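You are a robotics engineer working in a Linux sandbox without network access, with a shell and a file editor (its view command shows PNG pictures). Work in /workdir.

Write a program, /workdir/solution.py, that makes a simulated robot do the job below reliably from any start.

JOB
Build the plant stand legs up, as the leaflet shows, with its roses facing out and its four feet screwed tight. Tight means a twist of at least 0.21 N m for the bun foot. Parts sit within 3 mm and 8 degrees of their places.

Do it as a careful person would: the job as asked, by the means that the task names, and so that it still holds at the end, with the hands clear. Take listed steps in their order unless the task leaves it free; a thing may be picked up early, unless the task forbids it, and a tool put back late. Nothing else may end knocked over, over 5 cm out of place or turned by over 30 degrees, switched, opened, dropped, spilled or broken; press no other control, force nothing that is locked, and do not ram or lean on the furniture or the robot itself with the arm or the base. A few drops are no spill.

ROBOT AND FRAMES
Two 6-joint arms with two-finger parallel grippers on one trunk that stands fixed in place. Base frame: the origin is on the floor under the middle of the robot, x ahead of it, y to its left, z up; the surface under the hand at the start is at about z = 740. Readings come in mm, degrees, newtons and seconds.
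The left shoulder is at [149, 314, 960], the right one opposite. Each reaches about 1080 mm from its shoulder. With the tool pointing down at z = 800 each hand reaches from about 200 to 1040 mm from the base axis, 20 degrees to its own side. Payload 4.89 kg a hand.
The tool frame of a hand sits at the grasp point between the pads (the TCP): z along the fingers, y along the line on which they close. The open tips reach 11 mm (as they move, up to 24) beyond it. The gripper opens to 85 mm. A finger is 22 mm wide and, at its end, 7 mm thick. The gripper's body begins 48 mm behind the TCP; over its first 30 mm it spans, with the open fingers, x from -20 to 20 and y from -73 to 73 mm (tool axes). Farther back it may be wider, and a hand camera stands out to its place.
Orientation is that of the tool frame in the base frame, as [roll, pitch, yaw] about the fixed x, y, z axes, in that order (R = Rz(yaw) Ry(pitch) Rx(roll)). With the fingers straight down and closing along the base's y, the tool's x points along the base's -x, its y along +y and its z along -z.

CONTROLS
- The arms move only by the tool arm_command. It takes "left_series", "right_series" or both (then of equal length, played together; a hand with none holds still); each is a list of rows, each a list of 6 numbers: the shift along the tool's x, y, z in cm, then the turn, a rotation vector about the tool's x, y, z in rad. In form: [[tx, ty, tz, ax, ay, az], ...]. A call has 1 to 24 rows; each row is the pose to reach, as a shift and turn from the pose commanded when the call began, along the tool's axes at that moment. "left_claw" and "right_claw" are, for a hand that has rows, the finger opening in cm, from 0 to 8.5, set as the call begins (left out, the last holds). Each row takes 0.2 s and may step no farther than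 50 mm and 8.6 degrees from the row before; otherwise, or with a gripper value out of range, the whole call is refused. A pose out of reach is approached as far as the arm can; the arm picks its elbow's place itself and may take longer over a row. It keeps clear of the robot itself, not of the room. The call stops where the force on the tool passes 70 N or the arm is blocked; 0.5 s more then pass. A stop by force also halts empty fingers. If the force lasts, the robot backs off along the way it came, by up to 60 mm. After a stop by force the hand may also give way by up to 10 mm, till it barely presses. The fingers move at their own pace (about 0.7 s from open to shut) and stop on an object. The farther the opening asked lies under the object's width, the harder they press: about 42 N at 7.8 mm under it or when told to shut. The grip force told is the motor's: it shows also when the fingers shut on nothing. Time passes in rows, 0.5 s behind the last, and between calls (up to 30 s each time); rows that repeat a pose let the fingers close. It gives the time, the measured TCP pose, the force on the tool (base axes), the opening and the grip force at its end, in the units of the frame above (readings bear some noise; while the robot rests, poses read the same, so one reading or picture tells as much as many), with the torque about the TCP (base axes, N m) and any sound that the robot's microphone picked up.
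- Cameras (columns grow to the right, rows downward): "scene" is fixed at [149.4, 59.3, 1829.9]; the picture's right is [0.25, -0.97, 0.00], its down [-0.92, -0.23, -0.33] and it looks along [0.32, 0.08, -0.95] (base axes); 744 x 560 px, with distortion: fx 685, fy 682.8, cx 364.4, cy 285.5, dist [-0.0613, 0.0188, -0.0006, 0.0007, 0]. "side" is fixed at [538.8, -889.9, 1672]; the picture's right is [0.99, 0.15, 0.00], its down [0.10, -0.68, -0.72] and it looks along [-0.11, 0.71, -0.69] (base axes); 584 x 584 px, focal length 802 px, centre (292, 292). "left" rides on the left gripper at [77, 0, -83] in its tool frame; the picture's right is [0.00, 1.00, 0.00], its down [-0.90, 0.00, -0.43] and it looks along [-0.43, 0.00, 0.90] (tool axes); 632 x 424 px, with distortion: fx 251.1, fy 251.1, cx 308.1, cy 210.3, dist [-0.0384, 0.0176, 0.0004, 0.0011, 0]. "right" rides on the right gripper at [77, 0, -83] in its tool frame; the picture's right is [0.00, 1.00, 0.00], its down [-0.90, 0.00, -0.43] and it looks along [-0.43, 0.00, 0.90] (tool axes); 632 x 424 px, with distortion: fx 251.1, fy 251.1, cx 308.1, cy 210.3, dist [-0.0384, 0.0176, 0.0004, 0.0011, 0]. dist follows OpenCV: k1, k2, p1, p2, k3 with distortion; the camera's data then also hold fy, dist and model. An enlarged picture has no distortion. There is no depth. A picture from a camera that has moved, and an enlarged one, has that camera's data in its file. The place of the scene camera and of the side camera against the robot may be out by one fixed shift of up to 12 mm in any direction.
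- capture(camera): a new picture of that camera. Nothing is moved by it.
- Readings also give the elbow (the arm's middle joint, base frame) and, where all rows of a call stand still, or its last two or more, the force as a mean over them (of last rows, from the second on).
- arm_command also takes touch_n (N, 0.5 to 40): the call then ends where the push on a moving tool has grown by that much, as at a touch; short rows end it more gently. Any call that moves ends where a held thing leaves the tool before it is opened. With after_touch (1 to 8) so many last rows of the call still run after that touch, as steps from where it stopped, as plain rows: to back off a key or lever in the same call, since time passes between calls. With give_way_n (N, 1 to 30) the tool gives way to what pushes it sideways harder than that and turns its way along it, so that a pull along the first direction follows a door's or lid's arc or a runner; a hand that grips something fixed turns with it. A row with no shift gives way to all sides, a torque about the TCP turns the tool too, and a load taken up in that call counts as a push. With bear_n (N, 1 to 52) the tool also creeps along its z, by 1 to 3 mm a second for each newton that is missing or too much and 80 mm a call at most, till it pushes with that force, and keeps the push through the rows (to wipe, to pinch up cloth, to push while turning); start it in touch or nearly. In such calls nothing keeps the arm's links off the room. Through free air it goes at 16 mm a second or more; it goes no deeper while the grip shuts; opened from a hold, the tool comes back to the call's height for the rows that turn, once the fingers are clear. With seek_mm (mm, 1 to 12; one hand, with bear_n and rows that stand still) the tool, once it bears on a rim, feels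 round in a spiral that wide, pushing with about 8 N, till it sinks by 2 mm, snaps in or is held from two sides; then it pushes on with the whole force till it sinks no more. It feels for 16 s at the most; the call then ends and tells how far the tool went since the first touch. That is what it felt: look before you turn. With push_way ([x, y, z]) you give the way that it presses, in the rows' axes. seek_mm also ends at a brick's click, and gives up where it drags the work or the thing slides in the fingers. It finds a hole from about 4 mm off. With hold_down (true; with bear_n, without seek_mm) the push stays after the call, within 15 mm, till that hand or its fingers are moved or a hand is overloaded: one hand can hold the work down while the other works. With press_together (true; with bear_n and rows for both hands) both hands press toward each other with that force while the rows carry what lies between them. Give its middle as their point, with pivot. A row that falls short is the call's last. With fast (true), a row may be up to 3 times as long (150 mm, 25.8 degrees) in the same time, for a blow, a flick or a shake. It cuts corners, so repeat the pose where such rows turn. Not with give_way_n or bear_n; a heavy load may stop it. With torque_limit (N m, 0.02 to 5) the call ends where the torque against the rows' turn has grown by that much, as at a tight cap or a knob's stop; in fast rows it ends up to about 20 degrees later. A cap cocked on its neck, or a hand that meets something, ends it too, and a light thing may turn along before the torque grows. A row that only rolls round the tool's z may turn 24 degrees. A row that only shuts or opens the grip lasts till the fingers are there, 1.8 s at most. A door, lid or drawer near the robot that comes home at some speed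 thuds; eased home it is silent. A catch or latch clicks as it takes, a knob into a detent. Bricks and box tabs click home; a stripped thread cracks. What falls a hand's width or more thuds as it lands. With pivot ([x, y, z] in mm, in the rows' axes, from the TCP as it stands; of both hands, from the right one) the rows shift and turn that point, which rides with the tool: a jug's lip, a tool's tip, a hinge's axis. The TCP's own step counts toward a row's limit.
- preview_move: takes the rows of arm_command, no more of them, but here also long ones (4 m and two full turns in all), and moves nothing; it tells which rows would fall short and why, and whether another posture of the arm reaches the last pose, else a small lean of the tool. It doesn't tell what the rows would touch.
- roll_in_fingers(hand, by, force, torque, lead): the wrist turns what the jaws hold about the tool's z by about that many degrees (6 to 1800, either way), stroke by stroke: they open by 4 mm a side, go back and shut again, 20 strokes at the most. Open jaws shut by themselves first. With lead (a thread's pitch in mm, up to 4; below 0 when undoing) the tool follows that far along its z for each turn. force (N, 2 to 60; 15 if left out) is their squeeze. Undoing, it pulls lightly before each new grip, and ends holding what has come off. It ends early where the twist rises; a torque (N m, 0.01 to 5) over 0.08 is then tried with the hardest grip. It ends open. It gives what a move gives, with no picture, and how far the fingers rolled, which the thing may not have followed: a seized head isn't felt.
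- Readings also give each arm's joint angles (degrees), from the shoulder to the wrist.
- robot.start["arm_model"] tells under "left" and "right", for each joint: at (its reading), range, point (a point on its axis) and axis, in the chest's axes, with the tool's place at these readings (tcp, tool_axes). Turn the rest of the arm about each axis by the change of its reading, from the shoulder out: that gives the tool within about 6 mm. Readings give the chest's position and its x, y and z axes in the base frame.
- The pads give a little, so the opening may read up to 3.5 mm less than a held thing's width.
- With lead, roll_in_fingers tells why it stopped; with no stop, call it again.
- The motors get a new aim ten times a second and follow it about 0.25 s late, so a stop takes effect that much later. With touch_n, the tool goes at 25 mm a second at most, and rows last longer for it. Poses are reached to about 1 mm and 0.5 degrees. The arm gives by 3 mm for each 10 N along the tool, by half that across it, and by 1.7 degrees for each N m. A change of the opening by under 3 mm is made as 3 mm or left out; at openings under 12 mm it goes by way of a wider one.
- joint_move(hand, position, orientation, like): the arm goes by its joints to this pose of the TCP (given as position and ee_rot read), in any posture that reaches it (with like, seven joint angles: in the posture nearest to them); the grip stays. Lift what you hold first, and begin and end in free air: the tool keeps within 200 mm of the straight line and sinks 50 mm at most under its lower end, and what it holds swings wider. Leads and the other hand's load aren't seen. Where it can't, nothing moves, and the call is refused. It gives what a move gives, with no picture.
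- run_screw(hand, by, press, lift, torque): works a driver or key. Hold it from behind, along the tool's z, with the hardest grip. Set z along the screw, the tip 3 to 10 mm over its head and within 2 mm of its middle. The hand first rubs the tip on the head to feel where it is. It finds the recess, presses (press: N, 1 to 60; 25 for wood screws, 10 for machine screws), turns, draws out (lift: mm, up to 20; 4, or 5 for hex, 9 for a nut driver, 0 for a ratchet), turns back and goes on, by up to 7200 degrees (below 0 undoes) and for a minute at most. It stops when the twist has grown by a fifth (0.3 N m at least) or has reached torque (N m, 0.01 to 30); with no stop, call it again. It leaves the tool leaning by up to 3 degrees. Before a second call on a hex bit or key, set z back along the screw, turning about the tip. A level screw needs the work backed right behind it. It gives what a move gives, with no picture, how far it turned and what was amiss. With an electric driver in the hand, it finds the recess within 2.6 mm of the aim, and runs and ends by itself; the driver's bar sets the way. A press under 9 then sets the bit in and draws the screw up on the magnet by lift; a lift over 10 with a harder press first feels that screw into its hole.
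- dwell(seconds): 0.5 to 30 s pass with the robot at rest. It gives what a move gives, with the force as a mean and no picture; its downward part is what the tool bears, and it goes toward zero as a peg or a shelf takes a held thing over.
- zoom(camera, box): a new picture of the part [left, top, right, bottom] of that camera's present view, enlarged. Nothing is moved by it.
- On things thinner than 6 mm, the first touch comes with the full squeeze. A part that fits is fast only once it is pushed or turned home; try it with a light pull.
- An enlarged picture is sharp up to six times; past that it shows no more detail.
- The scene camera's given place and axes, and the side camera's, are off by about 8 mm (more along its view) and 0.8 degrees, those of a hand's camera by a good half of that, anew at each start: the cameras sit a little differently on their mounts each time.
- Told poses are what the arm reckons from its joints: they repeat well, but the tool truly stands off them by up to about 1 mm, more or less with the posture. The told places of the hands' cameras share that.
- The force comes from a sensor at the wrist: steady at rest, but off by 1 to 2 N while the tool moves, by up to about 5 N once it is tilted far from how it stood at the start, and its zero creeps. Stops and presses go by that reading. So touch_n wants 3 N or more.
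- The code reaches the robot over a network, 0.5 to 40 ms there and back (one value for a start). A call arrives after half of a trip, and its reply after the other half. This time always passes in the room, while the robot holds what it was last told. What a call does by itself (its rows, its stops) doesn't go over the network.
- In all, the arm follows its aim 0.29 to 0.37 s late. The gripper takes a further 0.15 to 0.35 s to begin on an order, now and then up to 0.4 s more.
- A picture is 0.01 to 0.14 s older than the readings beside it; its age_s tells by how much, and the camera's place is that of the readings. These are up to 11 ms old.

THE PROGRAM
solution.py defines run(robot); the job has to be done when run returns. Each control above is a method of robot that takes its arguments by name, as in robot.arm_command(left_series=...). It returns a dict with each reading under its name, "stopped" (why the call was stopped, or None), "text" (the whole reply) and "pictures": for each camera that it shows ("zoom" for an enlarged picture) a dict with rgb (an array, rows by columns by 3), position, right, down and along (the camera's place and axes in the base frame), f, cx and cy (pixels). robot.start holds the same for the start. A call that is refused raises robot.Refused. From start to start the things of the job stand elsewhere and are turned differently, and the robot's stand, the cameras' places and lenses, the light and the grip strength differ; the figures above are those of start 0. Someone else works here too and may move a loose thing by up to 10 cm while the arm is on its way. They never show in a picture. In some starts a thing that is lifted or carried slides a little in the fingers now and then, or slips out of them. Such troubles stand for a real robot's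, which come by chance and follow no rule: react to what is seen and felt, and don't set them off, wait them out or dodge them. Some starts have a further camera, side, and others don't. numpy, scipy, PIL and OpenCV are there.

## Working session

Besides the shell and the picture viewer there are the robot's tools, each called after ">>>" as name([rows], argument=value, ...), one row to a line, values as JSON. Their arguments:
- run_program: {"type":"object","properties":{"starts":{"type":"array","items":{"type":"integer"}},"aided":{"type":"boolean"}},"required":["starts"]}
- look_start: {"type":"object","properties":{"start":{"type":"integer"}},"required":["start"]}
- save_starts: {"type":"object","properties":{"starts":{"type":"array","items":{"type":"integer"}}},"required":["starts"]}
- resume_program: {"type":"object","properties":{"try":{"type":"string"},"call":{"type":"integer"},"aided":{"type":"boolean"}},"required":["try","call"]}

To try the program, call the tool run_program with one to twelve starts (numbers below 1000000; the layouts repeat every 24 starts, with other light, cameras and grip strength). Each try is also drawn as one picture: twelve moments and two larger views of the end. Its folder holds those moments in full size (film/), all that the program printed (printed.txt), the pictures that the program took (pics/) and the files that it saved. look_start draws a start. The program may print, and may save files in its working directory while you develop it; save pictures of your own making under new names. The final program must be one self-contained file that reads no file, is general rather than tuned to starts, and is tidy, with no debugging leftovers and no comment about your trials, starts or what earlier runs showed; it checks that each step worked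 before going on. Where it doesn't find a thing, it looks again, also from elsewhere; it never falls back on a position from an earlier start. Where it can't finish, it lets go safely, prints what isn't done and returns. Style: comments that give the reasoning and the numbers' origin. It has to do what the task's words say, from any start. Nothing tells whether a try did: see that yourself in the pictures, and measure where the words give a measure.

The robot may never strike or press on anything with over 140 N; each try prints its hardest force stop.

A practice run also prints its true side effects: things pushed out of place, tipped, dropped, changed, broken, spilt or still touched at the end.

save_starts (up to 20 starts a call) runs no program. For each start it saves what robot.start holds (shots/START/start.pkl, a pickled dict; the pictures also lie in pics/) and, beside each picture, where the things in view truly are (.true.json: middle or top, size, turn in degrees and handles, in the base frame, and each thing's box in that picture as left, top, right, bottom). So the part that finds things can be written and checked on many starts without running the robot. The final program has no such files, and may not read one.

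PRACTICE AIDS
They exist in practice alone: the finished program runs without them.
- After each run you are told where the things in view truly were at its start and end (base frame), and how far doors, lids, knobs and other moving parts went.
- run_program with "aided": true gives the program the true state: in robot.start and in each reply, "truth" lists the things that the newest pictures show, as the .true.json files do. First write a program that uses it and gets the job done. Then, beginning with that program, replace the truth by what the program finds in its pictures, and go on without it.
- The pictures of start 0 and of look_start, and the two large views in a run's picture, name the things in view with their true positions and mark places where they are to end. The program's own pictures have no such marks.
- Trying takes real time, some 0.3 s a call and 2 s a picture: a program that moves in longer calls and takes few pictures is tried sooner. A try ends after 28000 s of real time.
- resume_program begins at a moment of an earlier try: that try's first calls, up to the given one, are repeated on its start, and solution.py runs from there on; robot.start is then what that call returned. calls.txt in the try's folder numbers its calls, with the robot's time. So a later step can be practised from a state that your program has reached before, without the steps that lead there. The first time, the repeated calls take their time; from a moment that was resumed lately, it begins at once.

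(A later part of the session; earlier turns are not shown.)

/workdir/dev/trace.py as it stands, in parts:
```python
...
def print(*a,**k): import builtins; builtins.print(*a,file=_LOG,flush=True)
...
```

```bash
cd /workdir; cat src/70_site.py src/75_plan.py src/80_crew.py
```

```text
# ---------------------------------------------------------------- what is known of the work place

class Site:
    """The bench and the things on it, as last seen."""

    def __init__(self, bench):
        self.bench, self.things = bench, []
        self.clutter = [(UNKNOWN, bench, 10.0)]
        # Until the scene camera is calibrated, its shift and turn can put the walls this far off.
        self.doubt = 30.0
        # The cells of the bench that the pictures of the last survey showed.
        self.seen = None

    @property
    def stand(self):
        return self.of(TOP)[0]

    def of(self, kind):
        return [t for t in self.things if t.kind is kind]

    def loose(self, *kinds):
        return [t for t in self.things if t.kind in kinds and t.seat is None]

    def built_in(self):
        return [t for t in self.things if t.seat is not None]

    def missing(self):
        return {kind: kind.count - len(self.of(kind)) for kind in (PEGS, RACKS) + PARTS}

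    def solids(self, *without):
        """Everything that the arms keep clear of, each with a margin for how well its place is known."""
        solids = [(BENCH, self.bench, 1.0), (WALLS, self.bench, 5.0 + self.doubt), (BEYOND, self.bench, 5.0), (TRUNK, LEVEL, 10.0)]
        for thing in self.things:
            if thing.kind is SHEET:
                solids.append((EASEL, thing.pose, 4.0))
            elif thing not in without:
                solids.append(thing.solid(1.5 if thing.kind is TOP or thing.seat is not None else 2.5))
        return solids + self.clutter

    def screens(self, thing):
        return screens(self.things, thing.middle, thing)

    def move_stand(self, T):
        self.stand.pose = T
        for part in self.built_in():
            part.pose = T @ part.seat

    def stands_still(self, view, thing):
        """Whether a view shows a thing where it was last seen; None where it shows too little of it."""
        others = self.screens(thing)
        points = apply(thing.pose, thing.shape.hull)
        if view.pixel(thing.middle) > 1.5 or np.mean(view.clear(points) & in_sight(view.eye, points, others)) < 0.6:
            return None
        return fit([view], thing.shape, thing.pose, spreads([2, 2, 1], [0.3, 0.3, 2]), 3, others)[1] > 0.8 * thing.kind.least

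    def take_in(self, view, tumbled):
        """Forget the things that have left their places, and find the missing ones; gives the view laid flat."""
        top = TopView(view, self.bench)
        if not self.of(SHEET):
            self.things.append(find_leaflet(top))
        for thing in self.loose(PEGS, RACKS, *PARTS):
            if self.stands_still(view, thing) is False:
                self.things.remove(thing)
        for thing in self.things:
            top.blank(thing)
        find_things(top, (PEGS, RACKS), self.things, self.missing())
        find_things(top, PARTS, self.things, self.missing(), tumbled)
        return top

    def free_spots(self, part):
        """Frames on the bare bench with the room round them, the roomiest near the stand first."""
        cells = grid(np.arange(40, BENCH_DEPTH - 40, 15.0), np.arange(-KIT_WIDTH + 40, -40, 15.0)).reshape(-1, 3)
        index = np.int32((cells[:, :2] - TopView.ORIGIN) / TopView.CELL)
        cells = cells[self.seen[index[:, 0], index[:, 1]]]
        points = apply(self.bench, cells) + [0, 0, 4]
        room = np.minimum.reduce([cells[:, 0]] + [shape.distance(apply(inverse(T), points))
                                                  for shape, T, _ in self.solids(part) if shape is not BENCH])
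        merit = np.minimum(room, part.shape.radius + 55) - 0.06 * norm(points - self.stand.pose[:3, 3])
        spots = []
        for k in np.argsort(-merit):
            if room[k] > 32 and all(norm(points[k, :2] - T[:2, 3]) > 50 for T in spots):
                spots.append(self.bench @ shift(*cells[k]))
        return spots

    def has_room(self, part, T):
        """Whether a part at this pose is well on the bench and clear of everything else."""
        points = apply(T, part.kind.skin)
        return apply(inverse(self.bench), points)[:, 0].min() > 15 and all(
            shape.distance(apply(inverse(U), points)).min() > 14 for shape, U, _ in self.solids(part) if shape is not BENCH)


# ---------------------------------------------------------------- choosing how to grip

HOVER = 60.0        # the hand stops this far over a grip; it clears the pegs and every part's top
SIGHT = 45.0        # with a part this far over a rod, the hand's camera sees the tip past it
SPARE = 16.0        # the fingers open this much wider than the part
NO_ARM = np.array([[0, 0, -1e4, 0]])


def raised(T, height):
    return shift(z=height) @ T


class Hold:
    """A way to grip a part: the tool's pose in the part's frame, the width between the pads, a cost."""

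    def __init__(self, tool, width, cost):
        self.tool, self.width, self.cost = tool, width, cost


def holds(width, frames, rows):
    """Each row gives x and z of the point between the fingertips, the hand's lean, and the cost."""
    return [Hold(frame @ hand_pose((x, 0, z), 0, lean) @ shift(z=-tip_reach(width)), width, cost)
            for x, z, lean, cost in rows for frame in frames]


def both_ways(*rows):
    return [(sign * x, z, sign * lean, cost) for x, z, lean, cost in rows for sign in (1, -1)]


def turns(step):
    return [turn("z", a) for a in range(0, 360, step)]


# A block goes far down its rod, so the hand leans to let the rod pass between palm and camera, or behind the plug.
# An apron is taken off its middle, which puts the nearer rod's tip in the nook under the camera's stalk.
# A rail is taken beside its notch, the camera over one hole. The steep leans serve for far and fallen parts.
HOLDS = {
    BLOCKS: holds(32, turns(90), [(-4, 24, -20, 0), (-3, 18, 40, 4), (-5, 18, 55, 7), (5, 18, -60, 7), (0, 14, 0, 1),
                                  (-2, 15, 20, 2), (4, 16, -40, 3), (4, 24, -70, 9)] + both_ways((5, 27, 30, 8), (5, 26, 45, 9))),
    APRONS: holds(14, turns(180), [(22, 25, 0, 0), (0, 20, 0, 1), (-22, 20, 0, 2)] + both_ways(
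        (-4, 20, 25, 3), (-8, 18, 45, 6), (42, 20, 0, 7), (38, 20, 25, 8), (35, 18, 45, 9), (35, 22, 62, 10))),
    LEGS: holds(27, [LEVEL], [(0, 57, 0, 0)] + both_ways((-6, 62, 20, 2), (-9, 62, 32, 3), (-12, 62, 45, 4), (-9, 66, 75, 9), *(
        (x, z + dz, lean, cost + abs(dz) / 7) for dz in (0, -20, 20) for x, z, lean, cost in
        ((-4, 58, 45, 5), (-6, 52, 60, 6), (-9, 45, 90, 3), (-6, 40, 120, 5), (-4, 34, 135, 6))))),
    RAILS: holds(20, [LEVEL, RAIL_FLIP], [(28, 2.5, 0, 0), (-28, 2.5, 0, 2)] + both_ways(
        (24, 6.6, 25, 4), (-24, 6.6, 25, 4), (24, 9.8, 45, 8), (-24, 9.8, 45, 8), (55, 2.5, 0, 6), (55, 6.6, 25, 10))),
    FEET: holds(32, [LEVEL], [(0, 3.5, 0, 0)] + both_ways(
        (-2.6, 6, 20, 2), (-3.5, 8.3, 32, 3), (-4.5, 10.3, 45, 4), (-5, 12, 57, 6), (-5, 13, 66, 8), (-9, 13, 90, 4), (-4.5, 16, 135, 6))),
}
# Turns that leave each part as it was.
SAME = {BLOCKS: [LEVEL, shift(z=BLOCK_HEIGHT) @ turn("z", 90) @ FLIPPED], LEGS: turns(12), FEET: turns(12), RAILS: turns(180),
        APRONS: [LEVEL, shift(z=APRON_HEIGHT) @ turn("y", 180)]}


class Grip:
    """One hand at a part that has a given pose; `early` is how far above that pose it lets go."""

    def __init__(self, hand, hold, pose, cost, early=0.0):
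        self.hand, self.hold, self.pose, self.cost, self.early = hand, hold, pose, cost, early
        self.tool = pose @ hold.tool


class Planner:
    """Chooses hands and grips for the site as it is now; each check is made once."""

    def __init__(self, rig, site):
        self.rig, self.site = rig, site
        self.known = {}

    def _strain(self, room, hold, tool, rise, sweep=(0,)):
        """The cost of coming straight down to a tool pose from that height; infinite where the hand would touch."""
        poses = [raised(tool, h) @ turn("z", a) for h in np.linspace(0, rise, int(rise / 22) + 2) for a in sweep]
        Q = []
        for T in poses:
            Q.append(room.arm.solve(T))
            if Q[-1] is None:
                return np.inf
        Q = np.array(Q)
        gaps = room.gaps(Q[:1], hand_skin(hold.width), 8.0)[0]
        if gaps.min() > 0:
            gaps = np.minimum(gaps, room.gaps(Q, hand_skin(hold.width + SPARE), 8.0).min(0))
        # The wrist needs play for corrections; fingertips close over the bench are no fault.
        play = np.minimum(Q - room.arm.limits[:, 0], room.arm.limits[:, 1] - Q).min()
        return np.inf if gaps.min() <= 0 else 0.5 * np.sum(8 - gaps[1:]) + 0.3 * max(12 - play, 0) + 0.005 * abs(Q[0, 5])

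    def _best(self, hand, hold, poses, without, rise, early=0.0, sweep=(0,)):
        """The cheapest of these poses for a hand to grip at, or None."""
        room = Room(self.rig.arms[hand], self.site.solids(*without), NO_ARM)
        shoulder = room.arm.base * room.arm.mirror
        grips = []
        # With the camera toward the shoulder the wrist is in the middle of its range; try those first.
        for pose in sorted(poses, key=lambda T: (T @ hold.tool)[:3, 0] @ unit(T[:3, 3] - shoulder)):
            tool = raised(pose, early) @ hold.tool
            tilt = np.degrees(np.arccos(np.clip(-tool[2, 2], -1, 1)))
            strain = self._strain(room, hold, tool, rise - early, sweep) if tilt < 77 and abs(tool[2, 1]) < 0.3 else np.inf
            if strain < np.inf:
                grips.append(Grip(hand, hold, pose, 0.03 * tilt + strain + 0.2 * early, early))
                if strain < 1.5 * len(grips):
                    break
        return min(grips, key=lambda g: g.cost, default=None)

    def _once(self, key, work):
            self.known[key] = work()

    def on_bench(self, hand, hold, part, pose, *without):
        """A grip on a part that rests at this pose, or None."""
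        return self._once((hand, hold, part, pose.tobytes(), without), lambda: self._best(
            hand, hold, [pose @ S for S in SAME[part.kind]], (part, *without), HOVER))

    def on_stand(self, hand, hold, kind, seat):
        """A grip with which a part goes to this seat, or None."""
        def work():
            pose = self.site.stand.pose @ seat
            poses, rise = [pose @ S for S in SAME[kind] if S[2, 2] > 0], ROD_TIP + SIGHT - seat_height(kind, seat)
            if kind is FEET:
                # A foot is screwed on by the wrist, so the hand stays on its axis and needs room to swing.
                return self._best(hand, hold, poses, (), rise, 0.0, (0, -80, -40, 40, 80)) if hold.tool[2, 2] < -0.999 else None
            grips = (self._best(hand, hold, poses, (), rise, early) for early in ((0, 7, 14, 21) if kind in (BLOCKS, APRONS) else (0,)))
            return min(filter(None, itertools.islice(itertools.dropwhile(lambda g: g is None, grips), 2)), key=lambda g: g.cost, default=None)
        return self._once((hand, hold, seat.tobytes()), work)

    def finishes(self, hand, hold, kind, seats):
        grips = [(self.on_stand(hand, hold, kind, seat), seat) for seat in seats]
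        return min((g for g in grips if g[0]), key=lambda g: g[0].cost, default=None)

    def direct(self, parts, seats, busy):
        """The cheapest way from the bench straight to a seat: (part, pick, put, seat), or None."""
        best, least = None, np.inf
        for hold, hand in itertools.product(sorted(HOLDS[parts[0].kind], key=lambda h: h.cost), HANDS):
            cost = hold.cost + 3 * (hand != busy)
            for part in parts:
                pick = cost < least and self.on_bench(hand, hold, part, part.pose)
                put = pick and cost + pick.cost < least and self.finishes(hand, hold, part.kind, seats)
                if put and cost + pick.cost + put[0].cost < least:
                    best, least = (part, pick, *put), cost + pick.cost + put[0].cost
        return best

    def picks(self, part, *without):
        grips = [self.on_bench(hand, hold, part, part.pose, *without) for hold in HOLDS[part.kind] for hand in HANDS]
        return sorted(filter(None, grips), key=lambda g: g.cost + g.hold.cost)

    def resting_places(self, part, tilts):
        """Poses in which a part can be set down on the bare bench, the better places first."""
        for spot, tilt in itertools.product(self.site.free_spots(part)[:14], tilts):
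            round_here = part.kind in (LEGS, FEET) and abs(tilt[2, 2]) > 0.9
            for yaw in [LEVEL] if round_here else turns(30):
                if self.site.has_room(part, spot @ yaw @ tilt):
                    yield spot @ yaw @ tilt

    def set_down(self, part, picks, tilts, useful):
        """A way to a place on the bench at which `useful` gives a cost: (part, pick, put, None), or None."""
        best, least, found = None, np.inf, 0
        for pose in self.resting_places(part, tilts):
            for pick in picks[:6]:
                put = self.on_bench(pick.hand, pick.hold, part, pose)
                if put:
                    cost = pick.hold.cost + pick.cost + put.cost + useful(pose)
                    found += cost < np.inf
                    if cost < least:
                        best, least = (part, pick, put, None), cost
                    break
            if found >= 8:
                break
        return best

    def regrip(self, part, seats):
        """A move after which the part can go straight to a seat; else one that leaves it nearer to upright."""
        kind, picks = part.kind, self.picks(part)
        if not picks:
            return None
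        ends = [(hold.cost + put[0].cost, hand, hold) for hold in HOLDS[kind] for hand in HANDS
                for put in [self.finishes(hand, hold, kind, seats)] if put]
        ends.sort(key=lambda end: end[0])

        def finishing(pose):
            return next((cost + grip.cost for cost, hand, hold in ends
                         for grip in [self.on_bench(hand, hold, part, pose)] if grip), np.inf)

        upright, as_it_is = kind.resting(seats[0]), kind.resting(part.pose)
        lying = [tilts[0] for tilts, _ in kind.rests if abs(tilts[0][2, 2]) < 0.5 and part.pose[2, 2] < -0.5]
        for tilts in ([upright], [as_it_is], lying):
            plan = self.set_down(part, picks, tilts, finishing)
            if plan:
                return plan
        return self.set_down(part, picks, lying, lambda pose: 0.0)

    def make_room(self, part):
        """A move that takes away a loose neighbour which keeps the hands from a part."""
        for other in sorted(self.site.loose(*PARTS), key=lambda t: norm(t.middle - part.middle))[1:4]:
            if len(self.picks(part, other)) > len(self.picks(part)):
                plan = self.set_down(other, self.picks(other), [other.kind.resting(other.pose)],
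                                     lambda pose: 0.0 if norm(pose[:3, 3] - part.middle) > 160 else np.inf)
                if plan:
                    return plan
        return None

    def next_move(self, parts, seats, busy):
        plans = itertools.chain([self.direct(parts, seats, busy)], (self.regrip(part, seats) for part in parts),
                                (self.make_room(part) for part in parts))
        return next(filter(None, plans), None)


# ---------------------------------------------------------------- the leaflet's steps
# Seats are poses in the top's frame.

def seat_height(kind, seat):
    return apply(seat, kind.shape.hull)[:, 2].min()


def at_corners(z):
    return [turn("z", a) @ shift(-ROD_PITCH, -ROD_PITCH, z) for a in (0, 90, 180, 270)]


RAIL_SEAT = BOARD + BLOCK_HEIGHT + LEG_HEIGHT
# Each step gives the kind of part, the seats that it may take, and how many go on.
STEPS = [
    (BLOCKS, at_corners(BOARD), 4),
    (APRONS, [turn("z", a) @ shift(0, -ROD_PITCH, BOARD) for a in (0, 90, 180, 270)], 4),
    (LEGS, at_corners(BOARD + BLOCK_HEIGHT), 4),
    (RAILS, [turn("z", a) @ shift(z=RAIL_SEAT) for a in (45, 135)], 1),
    (RAILS, [turn("z", a) @ shift(z=RAIL_SEAT) @ RAIL_FLIP for a in (45, 135)], 1),
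    (FEET, at_corners(RAIL_SEAT + RAIL_HEIGHT), 4),
]


# ---------------------------------------------------------------- getting about and looking

def other_hand(hand):
    return HANDS[hand == "left"]


class Crew:
    """Moves the two arms round the site and keeps the picture of it up to date."""

    def __init__(self, robot):
        self.rig = Rig(robot)
        self.site = Site(find_bench(self.rig.lenses["scene"]))
        eye, arms = self.rig.lenses["scene"].eye, self.rig.arms
        self.rests = {hand: rest_poses(arms[hand], arms[other_hand(hand)], self.site.bench, eye) for hand in HANDS}
        self.parked = {hand: False for hand in HANDS}
        # What each hand holds: the part and its pose in the tool's frame.
        self.held = {}

    def _room(self, hand, other_arm):
        return Room(self.rig.arms[hand], self.site.solids(*(part for part, _ in self.held.values())), other_arm)

    def _skin(self, hand, opening):
        skin = hand_skin(round(max(opening or 0, self.rig.opening(hand)) / 4) * 4)
        if hand in self.held:
            part, grip = self.held[hand]
            skin = np.vstack([skin, apply(grip, part.kind.skin)])
        return skin

    def park(self, hand, keep_off=NO_ARM):
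        """Take an arm to its best resting pose that is clear of these balls."""
        room, skin = self._room(hand, self.rig.balls(other_hand(hand))), self._skin(hand, None)
        arm = self.rig.arms[hand]
        free = ((T, q) for T, q in self.rests[hand]
                if ball_gap(arm.place(q)[1][:, 6:], keep_off)[0] > 40 and room.gaps(q[None], skin).min() >= 12)
        free = list(itertools.islice(free, 12))
        for thorough, (T, q) in itertools.chain(((False, rest) for rest in free), ((True, rest) for rest in free[:2])):
            way = room.route(self.rig.joints(hand), q, skin, thorough)
            if way:
                if apart(T, self.rig.pose(hand))[0] > 5:
                    self.rig.follow(hand, way, T)
                self.parked[hand] = True
                return
        raise Trouble(f"the {hand} arm finds no way to a resting pose")

    def travel(self, hand, goal, opening=None, below=0.0):
        """Take a hand to a pose; the other arm makes way, also for a descent by `below` from there."""
        other, arm, skin = other_hand(hand), self.rig.arms[hand], self._skin(hand, opening)
        if not self.parked[other]:
            self.park(other)
        q, lowest = arm.solve(goal), arm.solve(raised(goal, -below))
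        way = q is not None and self._room(hand, NO_ARM).route(self.rig.joints(hand), q, skin)
        if not way:
            raise Trouble(f"the {hand} arm finds no way")
        marks = way + [lowest] * (lowest is not None)
        swept = arm.place(np.vstack([np.linspace(a, b, 7) for a, b in zip(marks, marks[1:])]))[1][:, 6:].reshape(-1, 4)
        if ball_gap(self.rig.balls(other)[None], swept)[0] < 30:
            self.park(other, swept)
        self.parked[hand] = False
        self.rig.follow(hand, way, goal, opening)

    def viewpoints(self, hand, point, distances, leans):
        """Tool poses, free and in reach, from which the hand's camera looks at a point."""
        room, skin = self._room(hand, NO_ARM), hand_skin(85)
        poses = []
        for distance, lean, side in itertools.product(distances, leans, range(0, 360, 30)):
            T = hand_pose((0, 0, 0), side, lean)
            T = shift(*point - apply(T @ self.rig.seats[hand], [0, 0, distance])) @ T
            q = room.arm.solve(T)
            if q is not None and abs(q[5]) < 130 and room.gaps(q[None], skin).min() > 15:
                poses.append(T)
        return poses

    def _views_of_stand(self, hand):
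        """Up to four pictures of the stand from sides as different as the arm can manage."""
        middle = self.site.stand.pose[:3, 3] + [0, 0, 60]
        poses = self.viewpoints(hand, middle, (330,), (-15, 0, 20))
        if len(poses) < 6:
            poses += self.viewpoints(hand, middle, (330, 420, 520), (10, 30))
        chosen = sorted(poses, key=lambda T: apart(T, self.rig.pose(hand))[1])[:1]
        while len(chosen) < min(4, len(poses)):
            chosen.append(max(poses, key=lambda T: min(apart(T, U)[1] + apart(T, U)[0] / 20 for U in chosen)))
        views = []
        for T in sorted(chosen, key=lambda T: self.rig.arms[hand].solve(T)[5]):
            self.travel(hand, T, 85)
            views.append(self.rig.look(hand, apply(self.site.stand.pose, corners(STAND.bounds + [[-35], [35]]))))
        return views

    def calibrate(self):
        """Find the top, and with it how the three cameras truly sit."""
        rig, site = self.rig, self.site
        for hand in HANDS[::-1]:
            self.park(hand)
        whole = rig.look("scene")
        site.bench = find_bench(whole)
        site.clutter = [(UNKNOWN, site.bench, 10.0)]
        site.things = [find_top(whole, site.bench)]
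        if site.stand.support < TOP.least:
            raise Trouble("the stand's top is not to be seen")
        views = [rig.look("scene", apply(site.stand.pose, corners(STAND.bounds + [[-20], [20]])))]
        views += [view for hand in HANDS for view in self._views_of_stand(hand)]
        height = TABLE_HEIGHT
        # The second round starts from the first one's mounts, and so takes in views that were fitted amiss.
        for reaches, least in (((32, 10, 4), 0.7), ((6,), 0.55)):
            seen = {}
            for view in views:
                T, view.slack = site.stand.pose, np.eye(4)
                for reach in reaches:
                    T, support = fit([view], STAND, T, spreads([15, 15, 8 if view is views[0] else 4], [0.5, 0.5, 1.5]), reach)
                if support > least:
                    seen[view] = T
            by_hand = [T for view, T in seen.items() if view.camera in HANDS]
            if len(by_hand) < 2:
                raise Trouble("the hands' cameras don't find the stand's top")
            # Start from one common pose of the top; what a view disagrees by goes over into its camera's mount.
            things = [[STAND, shift(*np.mean(by_hand, 0)[:2, 3], height) @ turn("z", heading(by_hand[0][:3, 0]))]]
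            for view, T in seen.items():
                view.slack = inverse(view.pose) @ things[0][1] @ inverse(T) @ view.pose
            doubts = {view.camera: spreads([4 if view.camera in HANDS else 12] * 3, [0.6] * 3) for view in seen}
            height = adjust_mounts(list(seen), things, rig.mounts, doubts, height)
            site.stand.pose = things[0][1]
        bench = raised(find_bench(whole), height - TABLE_HEIGHT)
        site.bench = fit([whole], BENCH, bench, lying_freedom(3, 0.3), 4, frame=bench @ shift(300, -400))[0]
        site.doubt = 0.0

    def find_stand_again(self, view):
        """Follow the stand if it has been moved."""
        site = self.site
        before = site.stand.pose
        for start in (lambda: before, lambda: find_top(view, site.bench).pose):
            T = start()
            yaw = heading(before[:3, 0])
            site.move_stand(shift(*T[:2, 3], before[2, 3]) @ turn("z", yaw + wrap(heading(T[:3, 0]) - yaw, 90)))
            T, support = fit([view], STAND, site.stand.pose, lying_freedom(5, 3), 8, site.screens(site.stand))
            if support > TOP.least:
                site.move_stand(T)
                return
        site.move_stand(before)

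    def survey(self, tumbled):
        """Look over the bench from above, and with the hands' cameras where something is still missing."""
        site = self.site
        for hand in HANDS:
            self.park(hand)
        view = self.rig.mosaic(np.vstack([kit_area(site.bench), kit_area(site.bench, z=100)]))
        self.find_stand_again(view)
        top = site.take_in(view, tumbled)
        site.seen, site.clutter = top.seen, find_clutter(top)
        if any(site.missing()[kind] for kind in PARTS):
            self.search()

    def search(self):
        """Look for missing parts with the hands' cameras, first where the scene camera doesn't see."""
        site, clutter = self.site, self.site.clutter
        cells = grid(np.array([130.0, 300.0, 470.0]), np.arange(-880.0, 0, 190)).reshape(-1, 3)
        unseen = cv2.blur(np.float32(~site.seen), (130, 130))[tuple(np.int32((cells[:, :2] - TopView.ORIGIN) / TopView.CELL).T)]
        points = apply(site.bench, cells[np.argsort(-np.round(unseen, 1), kind="stable")])
        # A missing part may stand anywhere, so keep over the height of a leg.
        site.clutter = clutter + [(Shape(hidden=[box(0, BENCH_DEPTH, -KIT_WIDTH, 0, 0, LEG_HEIGHT + 10)]), site.bench, 5.0)]
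        try:
            for point in [site.stand.pose[:3, 3], *points]:
                if not any(site.missing()[kind] for kind in PARTS):
                    break
                options = [(hand, T) for hand in HANDS for T in self.viewpoints(hand, point, (340, 430), (-15, 5, 25))]
                if options:
                    hand, T = min(options, key=lambda o: norm((o[1] @ self.rig.seats[o[0]])[:2, 3] - point[:2])
                                  + 60 * self.parked[o[0]] + 0.3 * apart(o[1], self.rig.pose(o[0]))[1])
                    self.travel(hand, T)
                    site.seen |= site.take_in(self.rig.look(hand), True).seen
        finally:
            site.clutter = clutter
```

```bash
cd /workdir; cat dev/trace.py dev/lib.py dev/show.py dev/build.py; cat /tmp/t9.py; ls /tmp/t*.py
```

```text
import time as _time, pickle as _pickle, traceback as _tb
np.set_printoptions(suppress=True,precision=2,linewidth=160)
_t0=_time.time(); _N=[0]
_LOG=open('log.txt','w')
def print(*a,**k): import builtins; builtins.print(*a,file=_LOG,flush=True)
def _log(*a): print('%4.0f c%d'%(_time.time()-_t0,_N[0]),*a,flush=True)
_call=Rig.call
def _c(self,control,**k):
    _N[0]+=1; r=_call(self,control,**k)
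    if r.get('stopped') and 'touch' not in r['stopped']: _log('STOP',r['stopped'])
    return r
Rig.call=_c
_quiet=[0]
_vi=View.__init__
def _v(self,camera,picture,mounts): _vi(self,camera,picture,mounts); self.raw=picture
View.__init__=_v
_look=Rig.look
def _l(self,*a,**k):
    _N[0]+=1; v=_look(self,*a,**k); v.n=_N[0]; return v
Rig.look=_l
_z=Rig.mosaic
def _zz(self,*a,**k):
    z=Rig._zoom
    def cnt(s,*a): _N[0]+=1; return z(s,*a)
    Rig._zoom=cnt
    try: v=_z(self,*a,**k)
    finally: Rig._zoom=z
    v.n=_N[0]; _keep(v,'mosaic'); return v
Rig.mosaic=_zz
def _keep(v,tag,**k):
    raw={a:b for a,b in v.raw.items() if a!='rgb'}; raw['open']=np.packbits(v.open)
    _pickle.dump(dict(jpg=cv2.imencode('.png',v.raw['rgb'],[cv2.IMWRITE_PNG_COMPRESSION,1])[1],raw=raw,camera=v.camera,mounts=dict(v.mounts),tool=getattr(v,'tool',None),**k),open('v%04d_%s.pkl'%(getattr(v,'n',0),tag),'wb'))
def _dump(b,name):
    s=b.site
    _pickle.dump(dict(bench=s.bench,things=[(t.kind.name,t.pose,t.seat,t.support) for t in s.things],clutter=[(c[0].boxes,c[1],c[2]) for c in s.clutter],seen=s.seen,mounts=b.rig.mounts,
        reading={k:v for k,v in b.rig.reading.items() if k!='pictures'},held={h:(s.things.index(p),g) for h,(p,g) in b.held.items()},parked=b.parked,n=_N[0]),open(name,'wb'))
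def _wrap(cls,name,before=None,after=None):
    f=getattr(cls,name)
    def g(self,*a,**k):
        x=before(self,*a,**k) if before else None
        try: r=f(self,*a,**k)
        except Trouble as e:
            _log(name,'TROUBLE',e); raise
        if after: after(self,x,r,*a,**k)
        return r
    setattr(cls,name,g)
def _tw(T): t=to_twist(T); return np.r_[t[:3],np.degrees(t[3:])]
def _lean(h): return round(np.degrees(np.arctan2(-h.tool[2,0],-h.tool[2,2])))
_wrap(Crew,'calibrate',before=lambda s:_quiet.__setitem__(0,1),after=lambda s,x,r:_quiet.__setitem__(0,0) or _log('calibrated',{c:_tw(m) for c,m in s.rig.mounts.items()},'stand',s.site.stand.pose[:3,3],round(heading(s.site.stand.pose[:3,0]),2)))
_wrap(Crew,'survey',after=lambda s,x,r,*a:(_log('survey missing',{k.name:n for k,n in s.site.missing().items() if n},'clutter',len(s.site.clutter)),_dump(s,'site%04d.pkl'%_N[0])))
_wrap(Builder,'pick',before=lambda s,p,g:(_dump(s,'site%04d.pkl'%_N[0]),_log('PICK',p.kind.name,p.middle.round(),g.hand,'lean',_lean(g.hold),'cost %.1f'%g.cost)))
_wrap(Builder,'set_down',before=lambda s,p,g:_log('set down at',g.pose[:3,3].round()))
_fit=fit
def fit(views,shape,T,*a,**k):
    r=_fit(views,shape,T,*a,**k)
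    if views[0].camera!='scene':
        name=[n for n,v in globals().items() if v is shape][0]
        F=shift(*apply(T,shape.middle))
        if not _quiet[0]: _log('   fit',name,'%.2f'%r[1],_tw(inverse(F)@r[0]@inverse(T)@F))
        _keep(views[0],name,T0=T,T=r[0],args=a[:2],others=[([n for n,v in globals().items() if v is o[0]][0],o[1],o[2]) for o in (a[2] if len(a)>2 else k.get('others',()))],frame=k.get('frame'))
    return r
_run=run
def run(robot):
    try: _run(robot)
    except Exception: print(_tb.format_exc())
    _log('end cpu %.0f'%_time.process_time())
import glob,os,sys,pickle,time,json
def source(upto='99'):
    return ''.join(open(f).read() for f in sorted(glob.glob('/workdir/src/*.py')) if os.path.basename(f)[:2]<=upto)
exec(compile(source(),'all','exec'))
open('/tmp/all.py','w').write(source())
from PIL import Image, ImageDraw
def overlay(view,items,scale=1,others=()):
    im=Image.fromarray(np.clip(view.rgb,0,255).astype(np.uint8)); im=im.resize((int(im.width*scale),int(im.height*scale)),Image.BICUBIC); d=ImageDraw.Draw(im)
    for shape,T in items:
        e=Edges(view,shape,T,1.2,others); off,cl=e.nearest(0.4)
        ok=(np.abs(off)<np.maximum(.55,.8*e.pixel))&(cl>0)
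        for (u,v),o in zip((view.project(e.points)+.5)*scale,ok): d.ellipse([u-1,v-1,u+.5,v+.5],fill=(0,200,0) if o else (255,0,0))
    return im
def mont(ims,cols,path='/workdir/pics/m.png',labels=None):
    w=max(i.width for i in ims); h=max(i.height for i in ims)
    M=Image.new('RGB',(w*cols,h*((len(ims)+cols-1)//cols)))
    for k,i in enumerate(ims):
        if labels: ImageDraw.Draw(i).text((3,3),str(labels[k]),fill=(255,0,0))
        M.paste(i,((k%cols)*w,(k//cols)*h))
    M.save(path)
def plane(view,T,ra,rb,s,grid=10,ax=(0,1)):
    A,B=np.meshgrid(np.arange(ra[0],ra[1],1/s)+.5/s,np.arange(rb[0],rb[1],1/s)+.5/s); X=np.zeros(A.shape+(3,)); X[...,ax[0]]=A; X[...,ax[1]]=B
    im=Image.fromarray(np.clip(view.colours(apply(T,X)),0,255).astype(np.uint8)); d=ImageDraw.Draw(im,'RGBA')
    for x in np.arange(np.ceil(ra[0]/grid)*grid,ra[1],grid):
        d.line([((x-ra[0])*s,0),((x-ra[0])*s,im.height)],fill=(255,0,0,70)); d.text(((x-ra[0])*s+1,1),'%g'%x,fill=(255,0,0))
    for y in np.arange(np.ceil(rb[0]/grid)*grid,rb[1],grid):
        d.line([(0,(y-rb[0])*s),(im.width,(y-rb[0])*s)],fill=(255,0,0,70)); d.text((1,(y-rb[0])*s+1),'%g'%y,fill=(255,0,0))
    return im
np.set_printoptions(suppress=True,precision=2,linewidth=160)
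from scipy.spatial import cKDTree
def dimfit(groups,make,P,free,poses,mounts,cams=(),spreadseq=(1.0,.7,.5,.4,.3,.3,.3),zfree=.3,others=(),tilt=1e-6):
    """groups: list of (views sharing one slack, [pose index...]); make(**P)->Shape"""
    P=dict(P); nv=len(groups); cams=list(cams)
    iD=0; iC=len(free); iV=iC+6*len(cams); iT=iV+6*nv; N=iT+6*len(poses)
    doubt=np.r_[[2.]*len(free),np.tile(spreads([5]*3,[1]*3),len(cams)),np.tile(spreads([.2]*3,[.03]*3),nv),np.tile(spreads([20,20,zfree],[tilt,tilt,20]),len(poses))]
    total=np.zeros(N)
    for sp in spreadseq:
        S=make(**P); Sd=[make(**{**P,k:P[k]+.01}) for k in free]
        H=np.diag(doubt**-2); g=-total/doubt**2; res=[]
        for gi,(vs,idx) in enumerate(groups):
            for v in vs:
                for j in idx:
                    T=poses[j]; e=Edges(v,S,T,2.5*sp,others)
                    if not len(e.points): continue
                    o,w=e.equations(sp); J=np.zeros((len(o),N)); eye=apply(inverse(T),v.eye)
                    for k,s in enumerate(Sd):
                        q=apply(T,s.lines(eye)[0]); d,i=cKDTree(q).query(e.points); J[:,k]=np.where(d<.05,np.sum((q[i]-e.points)*e.across,1)/.01,0)
                    J[:,iV+6*gi:iV+6*gi+6]=-e.slopes(v.pose)
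                    if v.camera in cams: k=iC+6*cams.index(v.camera); J[:,k:k+6]=-e.slopes(v.pose)
                    J[:,iT+6*j:iT+6*j+6]=e.slopes(shift(*T[:3,3]))
                    H+=J.T@(J*w[:,None]); g+=J.T@(o*w); res+=list(o[w>1])
        st=np.linalg.solve(H,g); total+=st
        for k,n in enumerate(free): P[n]+=st[k]
        for k,c in enumerate(cams): mounts[c]=mounts[c]@from_twist(st[iC+6*k:iC+6*k+6])
        for gi,(vs,idx) in enumerate(groups):
            for v in vs: v.slack=v.slack@from_twist(st[iV+6*gi:iV+6*gi+6])
        for j in range(len(poses)):
            F=shift(*poses[j][:3,3]); poses[j]=F@from_twist(st[iT+6*j:iT+6*j+6])@inverse(F)@poses[j]
    sd=np.sqrt(np.diag(np.linalg.inv(H)))
    print({k:'%.2f+-%.2f'%(P[k],sd[i]) for i,k in enumerate(free)},'rms %.3f'%np.std(res),len(res))
    return P
def mosaics():
    out={}
    for f in sorted(glob.glob('/workdir/runs/*/mosaic.pkl')):
        out[int(f.split('start')[1].split('/')[0])]=f
    return dict(sorted(out.items()))
def truth(s):
    f=glob.glob(f'/workdir/shots/{s%24}/pics/*scene*.true.json')
    return json.load(open(f[0]))['things'] if f else []
class Fake:
    def __init__(s,st): s.start=st
def rig_for(s,reading=None):
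    rig=Rig(Fake(pickle.load(open(f'/workdir/shots/{s%24}/start.pkl','rb'))))
    if reading: rig.reading.update(reading)
    return rig
def load_mosaic(s):
    d=pickle.load(open(mosaics()[s],'rb')); rig=rig_for(s,d['reading']); m=d['mosaic']
    if 'open' not in m: m['open']=cv2.erode((m['rgb'].max(-1)>0).astype(np.uint8),np.ones((9,9),np.uint8))
    return rig,rig._view('scene',d['scene']),rig._view('scene',m)
def load_view(f):
    d=pickle.load(open(f,'rb')); raw=dict(d['raw']); raw['rgb']=cv2.imdecode(d['jpg'],1); h,w=raw['rgb'].shape[:2]
    raw['open']=np.unpackbits(raw['open'])[:h*w].reshape(h,w); v=View(d['camera'],raw,d['mounts']); v.tool=d['tool']; v.d=d
    if 'others' in d: v.others=[(globals()[n],T,m) for n,T,m in d['others']]
    return v
def load_site(f):
    d=pickle.load(open(f,'rb')); s=int(f.split('start')[1].split('/')[0].split('_')[0]); rig=rig_for(s,d['reading']); rig.mounts.update(d['mounts'])
    site=Site(d['bench']); site.doubt=0; site.seen=d['seen']; site.clutter=[(Shape(hidden=b),T,m) for b,T,m in d['clutter']]
    K={k.name:k for k in (TOP,PEGS,RACKS,SHEET)+PARTS}
    for n,T,seat,sup in d['things']: t=Thing(K[n],T,sup); t.seat=seat; site.things.append(t)
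    return rig,site
def show(files,cols=3,scale=1,path='/workdir/pics/m.png'):
    """fit files; those of one picture are drawn together"""
    by={}
    for f in files: by.setdefault(f.rsplit('_',1)[0],[]).append(f)
    ims=[]
    for k,fs in by.items():
        vs=[load_view(f) for f in fs]; ims.append(overlay(vs[0],[(globals()[f.rsplit('_',1)[1][:-4].split('.')[0]],v.d['T']) for f,v in zip(fs,vs) if 'T' in v.d],scale))
    mont(ims,cols,path,labels=[k.split('/')[-1] for k in by])
import sys; sys.path.insert(0,'/workdir/dev')
from lib import *
run=glob.glob(f'/workdir/runs/{sys.argv[1]}*')[0]
files=[f for a in sys.argv[2:] if not a.startswith('x') for f in sorted(glob.glob(f'{run}/v{a.zfill(4) if a.isdigit() else a}*.pkl')) if 'mosaic' not in f]
sc=[float(a[1:]) for a in sys.argv[2:] if a.startswith('x')] or [1]
show(files,max(1,int(3/sc[0]+.01)),sc[0])
import sys,glob,os
files=sorted(glob.glob('/workdir/src/*.py'))
s=''.join(open(f).read() for f in files)
for t in sys.argv[1:]: s+='\n\n'+open(t).read()
open('/workdir/solution.py','w').write(s); compile(s,'solution.py','exec'); print(len(s.splitlines()),'lines')
import sys; sys.path.insert(0,'/workdir/dev'); sys.path.insert(0,'/tmp')
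from t7 import *
def site_for(s):
    rig,v,m,b,st=calibrated(s); site=Site(b); site.things=[st]; site.doubt=0
    top=site.take_in(m,False); site.clutter=find_clutter(top); site.seen=top.seen
    return rig,site
def dry(rig,site):
    busy='left'; out=[]; t0=time.time()
    for kind,seats,n in STEPS:
        seats=[x for x in seats if not any(t.kind is kind and abs(t.seat[:3,0]@x[:3,0])>.9 and kind is RAILS for t in site.built_in())]
        tries=0
        while n and tries<8:
            tries+=1; t=time.time()
            if not site.loose(kind): out.append('NONE '+kind.name); break
            plan=Planner(rig,site).next_move(site.loose(kind),seats,busy)
            if not plan: out.append('FAIL %s %s'%(kind.name,[apply(inverse(site.bench),p.middle).round() for p in site.loose(kind)])); break
            part,pick,put,seat=plan; busy=pick.hand
            lean=np.degrees(np.arctan2(pick.hold.tool[2,0]*-1,abs(pick.hold.tool[2,2])*np.sign(-pick.hold.tool[2,2])))
            out.append('%s%s%s%d(%.0f,%.0f%s)%s'%('*' if seat is None else '',part.kind.name.split()[-1][0].upper(),busy[0],round(lean),pick.cost,put.cost,'e%d'%put.early if put.early else '', ' %.0fs'%(time.time()-t) if time.time()-t>2 else ''))
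            part.pose=put.pose
            if seat is not None:
                part.seat=seat; seats=[x for x in seats if x is not seat]; n-=1
    return ' '.join(out)+' T=%.0f'%(time.time()-t0)
if __name__=='__main__':
  for s in S:
    rig,site=site_for(s); print(s,{k.name:n for k,n in site.missing().items() if n},len(site.clutter),dry(rig,site),flush=True)
/tmp/t.py
/tmp/t1.py
/tmp/t10.py
/tmp/t11.py
/tmp/t12.py
/tmp/t2.py
/tmp/t3.py
/tmp/t4.py
/tmp/t5.py
/tmp/t6.py
/tmp/t7.py
/tmp/t8.py
/tmp/t9.py
```

View /workdir/start0/pics/000_scene.png

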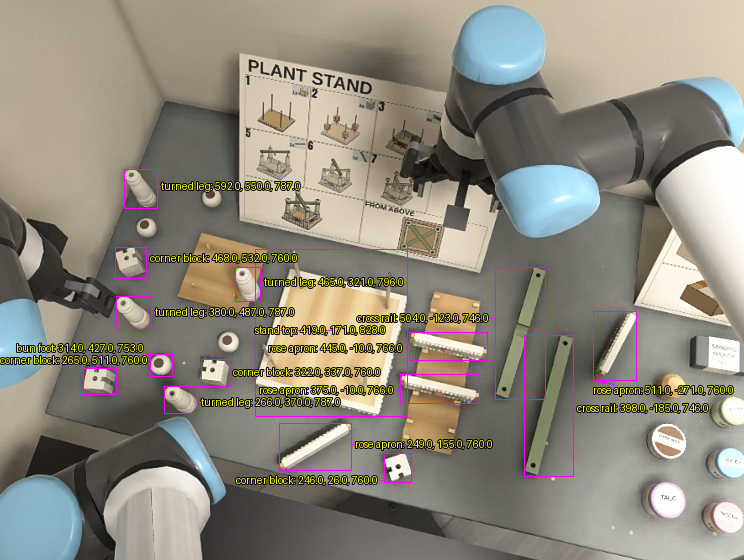

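```bash
cd /workdir; cat runs/012_start5/log.txt | cut -c1-260; ls runs/012_start5 | head -80; sed -n 1,12p runs/012_start5/calls.txt | cut -c1-300
```

```text
  40 c22 calibrated {'left': array([ 0.26,  4.07,  1.37, -0.12, -0.37, -0.47]), 'right': array([ 3.08, -8.53, -7.1 , -0.28,  0.01,  0.12]), 'scene': array([-1.05,  5.27,  6.42, -0.39, -0.12,  0.86])} stand [700.57 239.31 740.46] 2.06
  55 c33 survey missing {} clutter 4
  58 c33 PICK corner block [502. 253. 761.] left lean -20 cost 0.6
  62 c35    fit BLOCK 0.98 [-0.67  0.14  0.07  0.01 -0.01 -0.27]
  70 c43    fit BLOCK 0.96 [ 0.06  0.02  0.22  0.   -0.54  0.15]
  70 c43    fit STAND 0.91 [-0.24 -0.32  0.01 -0.03  0.    0.03]
mouth None -7.946101749892819 [-0.6 -0.6 -0.2]
  78 c53 STOP stopped in row 6 (left hand): the force on the tool changed by as much as was asked; the commanded pose now lies on the row's line, as far along as the tool got
down stopped in row 6 (left hand): the force on the tool changed by as much as was asked; the commanded pose now lies on the row's line, as far along as the tool got 135.85389825010725 [-0.6 -0.6  1. ]
  79 c54 STOP stopped in row 4 (left hand): the force on the tool changed by as much as was asked; the commanded pose now lies on the row's line, as far along as the tool got
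seat stopped in row 4 (left hand): the force on the tool changed by as much as was asked; the commanded pose now lies on the row's line, as far along as the tool got 135.85389825010725 [-0.7 -0.6  0.6]
  83 c57 PICK corner block [504. 323. 761.] left lean -20 cost 1.0
  87 c60    fit BLOCK 0.99 [-0.54 -0.51  0.13  0.02  0.01  0.39]
  99 c69    fit BLOCK 0.93 [-0.94 -0.22 -0.12  0.02 -1.04  0.14]
 100 c69    fit STAND 0.86 [-0.12  0.37  0.07 -0.03  0.01 -0.04]
mouth None -7.853272505134441 [-0.8 -0.3 -0.1]
 109 c79 STOP stopped in row 6 (left hand): the force on the tool changed by as much as was asked; the commanded pose now lies on the row's line, as far along as the tool got
down stopped in row 6 (left hand): the force on the tool changed by as much as was asked; the commanded pose now lies on the row's line, as far along as the tool got 135.3467274948655 [-1.   0.  -0.6]
seat None 0.4467274948655131 [-0.9 -0.2  2.4]
 138 c89 PICK corner block [561. 390. 761.] left lean -20 cost 0.7
 140 c91    fit BLOCK 0.98 [-0.89 -0.11  0.09  0.01 -0.01 -0.06]
 151 c99    fit BLOCK 0.93 [-0.02  0.25  0.18  0.25 -0.   -0.06]
 151 c99    fit STAND 0.88 [ 0.51  0.25 -0.01  0.01 -0.01  0.04]
mouth None -7.93018826702064 [ 0.1  0.2 -0.4]
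 163 c109 STOP stopped in row 6 (left hand): the force on the tool changed by as much as was asked; the commanded pose now lies on the row's line, as far along as the tool got
down stopped in row 6 (left hand): the force on the tool changed by as much as was asked; the commanded pose now lies on the row's line, as far along as the tool got 134.96981173297945 [ 0.3 -0.4 -1.3]
seat None 0.26981173297940586 [ 0.2 -0.2  1.8]
 191 c119 PICK corner block [624. 450. 761.] left lean -20 cost 1.0
 195 c122    fit BLOCK 0.96 [-0.84  0.32  0.13 -0.02 -0.   -0.3 ]
 204 c130    fit BLOCK 0.93 [-0.1   1.3  -0.41  0.09 -0.04 -0.16]
 204 c130    fit STAND 0.82 [-1.01 -0.22 -0.   -0.02 -0.01  0.  ]
 211 c139 STOP stopped in row 3 (left hand): the force on the tool changed by as much as was asked; the commanded pose now lies on the row's line, as far along as the tool got
mouth stopped in row 3 (left hand): the force on the tool changed by as much as was asked; the commanded pose now lies on the row's line, as far along as the tool got 4.578821742305081 [ 0.2 -0.3  1.5]
 212 c141    fit BLOCK 0.90 [-0.21  0.65 -2.53 -0.68  0.    0.11]
 212 c141    fit STAND 0.83 [-0.02 -0.37 -0.01 -0.02  0.01 -0.03]
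 219 c150 STOP stopped in row 6 (left hand): the force on the tool changed by as much as was asked; the commanded pose now lies on the row's line, as far along as the tool got
mouth stopped in row 6 (left hand): the force on the tool changed by as much as was asked; the commanded pose now lies on the row's line, as far along as the tool got 1.9810997970632798 [-0.1 -0.1  1.2]
 220 c152    fit BLOCK 0.91 [ 0.02 -0.21 -0.72 -0.18  0.03  0.08]
 220 c152    fit STAND 0.82 [-0.17  0.35  0.01 -0.02 -0.   -0.05]
 226 c161 STOP stopped in row 5 (left hand): the force on the tool changed by as much as was asked; the commanded pose now lies on the row's line, as far along as the tool got
mouth stopped in row 5 (left hand): the force on the tool changed by as much as was asked; the commanded pose now lies on the row's line, as far along as the tool got 1.2661341566158626 [0.1 0.1 1.4]
 228 c163    fit BLOCK 0.88 [ 0.05 -0.42 -0.39 -1.01 -0.01 -0.  ]
 228 c163    fit STAND 0.83 [ 0.14  0.05  0.01 -0.01 -0.01 -0.01]
 234 c172 STOP stopped in row 6 (left hand): the force on the tool changed by as much as was asked; the commanded pose now lies on the row's line, as far along as the tool got
mouth stopped in row 6 (left hand): the force on the tool changed by as much as was asked; the commanded pose now lies on the row's line, as far along as the tool got 0.5937931774265053 [ 0.  -0.6  1.3]
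the corner block doesn't go on
 246 c185 survey missing {} clutter 4
Traceback (most recent call last):
  File "solution.py", line 2059, in run
    try: _run(robot)
         ~~~~^^^^^^^
  File "solution.py", line 1991, in run
    Builder(robot).build()
    ~~~~~~~~~~~~~~~~~~~~^^
  File "solution.py", line 1977, in build
    self.recover()
    ~~~~~~~~~~~~^^
  File "solution.py", line 1937, in recover
    self.survey(True)
    ~~~~~~~~~~~^^^^^^
  File "solution.py", line 2039, in g
    if after: after(self,x,r,*a,**k)
              ~~~~~^^^^^^^^^^^^^^^^^
  File "solution.py", line 2045, in <lambda>
    _wrap(Crew,'survey',after=lambda s,x,r,*a:(_log('survey missing',{k.name:n for k,n in s.site.missing().items() if n},'clutter',len(s.site.clutter)),_dump(s,'site%04d.pkl'%_N[0])))
                                                                                                                                                        ~~~~~^^^^^^^^^^^^^^^^^^^^^^^^
  File "solution.py", line 2031, in _dump
    reading={k:v for k,v in b.rig.reading.items() if k!='pictures'},held={h:(s.things.index(p),g) for h,(p,g) in b.held.items()},parked=b.parked,n=_N[0]),open(name,'wb'))
                                                                             ~~~~~~~~~~~~~~^^^
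ValueError: <<run_path>.Thing object at 0x7f6d5bf8f890> is not in list

 246 c185 end cpu 34
calls.txt
film
film.png
log.txt
pics
printed.txt
site0033.pkl
site0057.pkl
site0089.pkl
site0119.pkl
solution.py
v0007_STAND.pkl
v0009_STAND.pkl
v0011_STAND.pkl
v0013_STAND.pkl
v0016_STAND.pkl
v0018_STAND.pkl
v0020_STAND.pkl
v0022_STAND.pkl
v0033_mosaic.pkl
v0035_BLOCK.pkl
v0043_BLOCK.pkl
v0043_STAND.pkl
v0060_BLOCK.pkl
v0069_BLOCK.pkl
v0069_STAND.pkl
v0091_BLOCK.pkl
v0099_BLOCK.pkl
v0099_STAND.pkl
v0122_BLOCK.pkl
v0130_BLOCK.pkl
v0130_STAND.pkl
v0141_BLOCK.pkl
v0141_STAND.pkl
v0152_BLOCK.pkl
v0152_STAND.pkl
v0163_BLOCK.pkl
v0163_STAND.pkl
v0185_mosaic.pkl
1 5.4 s arm_command
2 7.8 s arm_command
3 7.9 s capture
4 9.7 s zoom
5 15.3 s arm_command
6 17.2 s arm_command
7 17.2 s zoom
8 21.9 s arm_command
9 21.9 s zoom
10 25.0 s arm_command
11 25.0 s zoom
12 27.9 s arm_command
```

```bash
cd /workdir; sed -n 43,56p runs/012_start5/calls.txt; cat > solution.py <<'EOF'
import numpy as np
from scipy.spatial.transform import Rotation as R
def run(robot):
    s=robot.start; print([k for k in s])
    Rm=R.from_euler('xyz',s['left_ee_rot'],degrees=True).as_matrix()
    d=Rm.T@np.array([0,0,-1.])
    def go(mm,n=1,**k):
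        r=robot.arm_command(left_series=[[*(d*mm/10*(i+1)/n),0,0,0] for i in range(n)],**k)
        print(mm,n,k,r['time'],r['left_position'],r['left_ft_force'],r['left_torque'],r['left_opening'],(r['stopped'] or '')[:20],list(r['pictures']))
        return r
    for i in range(10): r=go(3)
    print(r['text'])
    robot.capture(camera='left')
    for i in range(3): go(10,2,touch_n=10)
    go(-60,6); robot.capture(camera='left')
    go(40,8,touch_n=10)
    go(40,4)
EOF
```

```text
43 85.4 s capture
44 86.4 s arm_command
45 87.9 s arm_command
46 88.7 s arm_command
47 89.5 s arm_command
48 90.3 s arm_command
49 91.1 s arm_command
50 92.0 s arm_command
51 92.8 s arm_command
52 96.0 s arm_command
53 97.7 s arm_command
54 99.1 s arm_command
55 100.3 s arm_command
56 101.1 s arm_command
```

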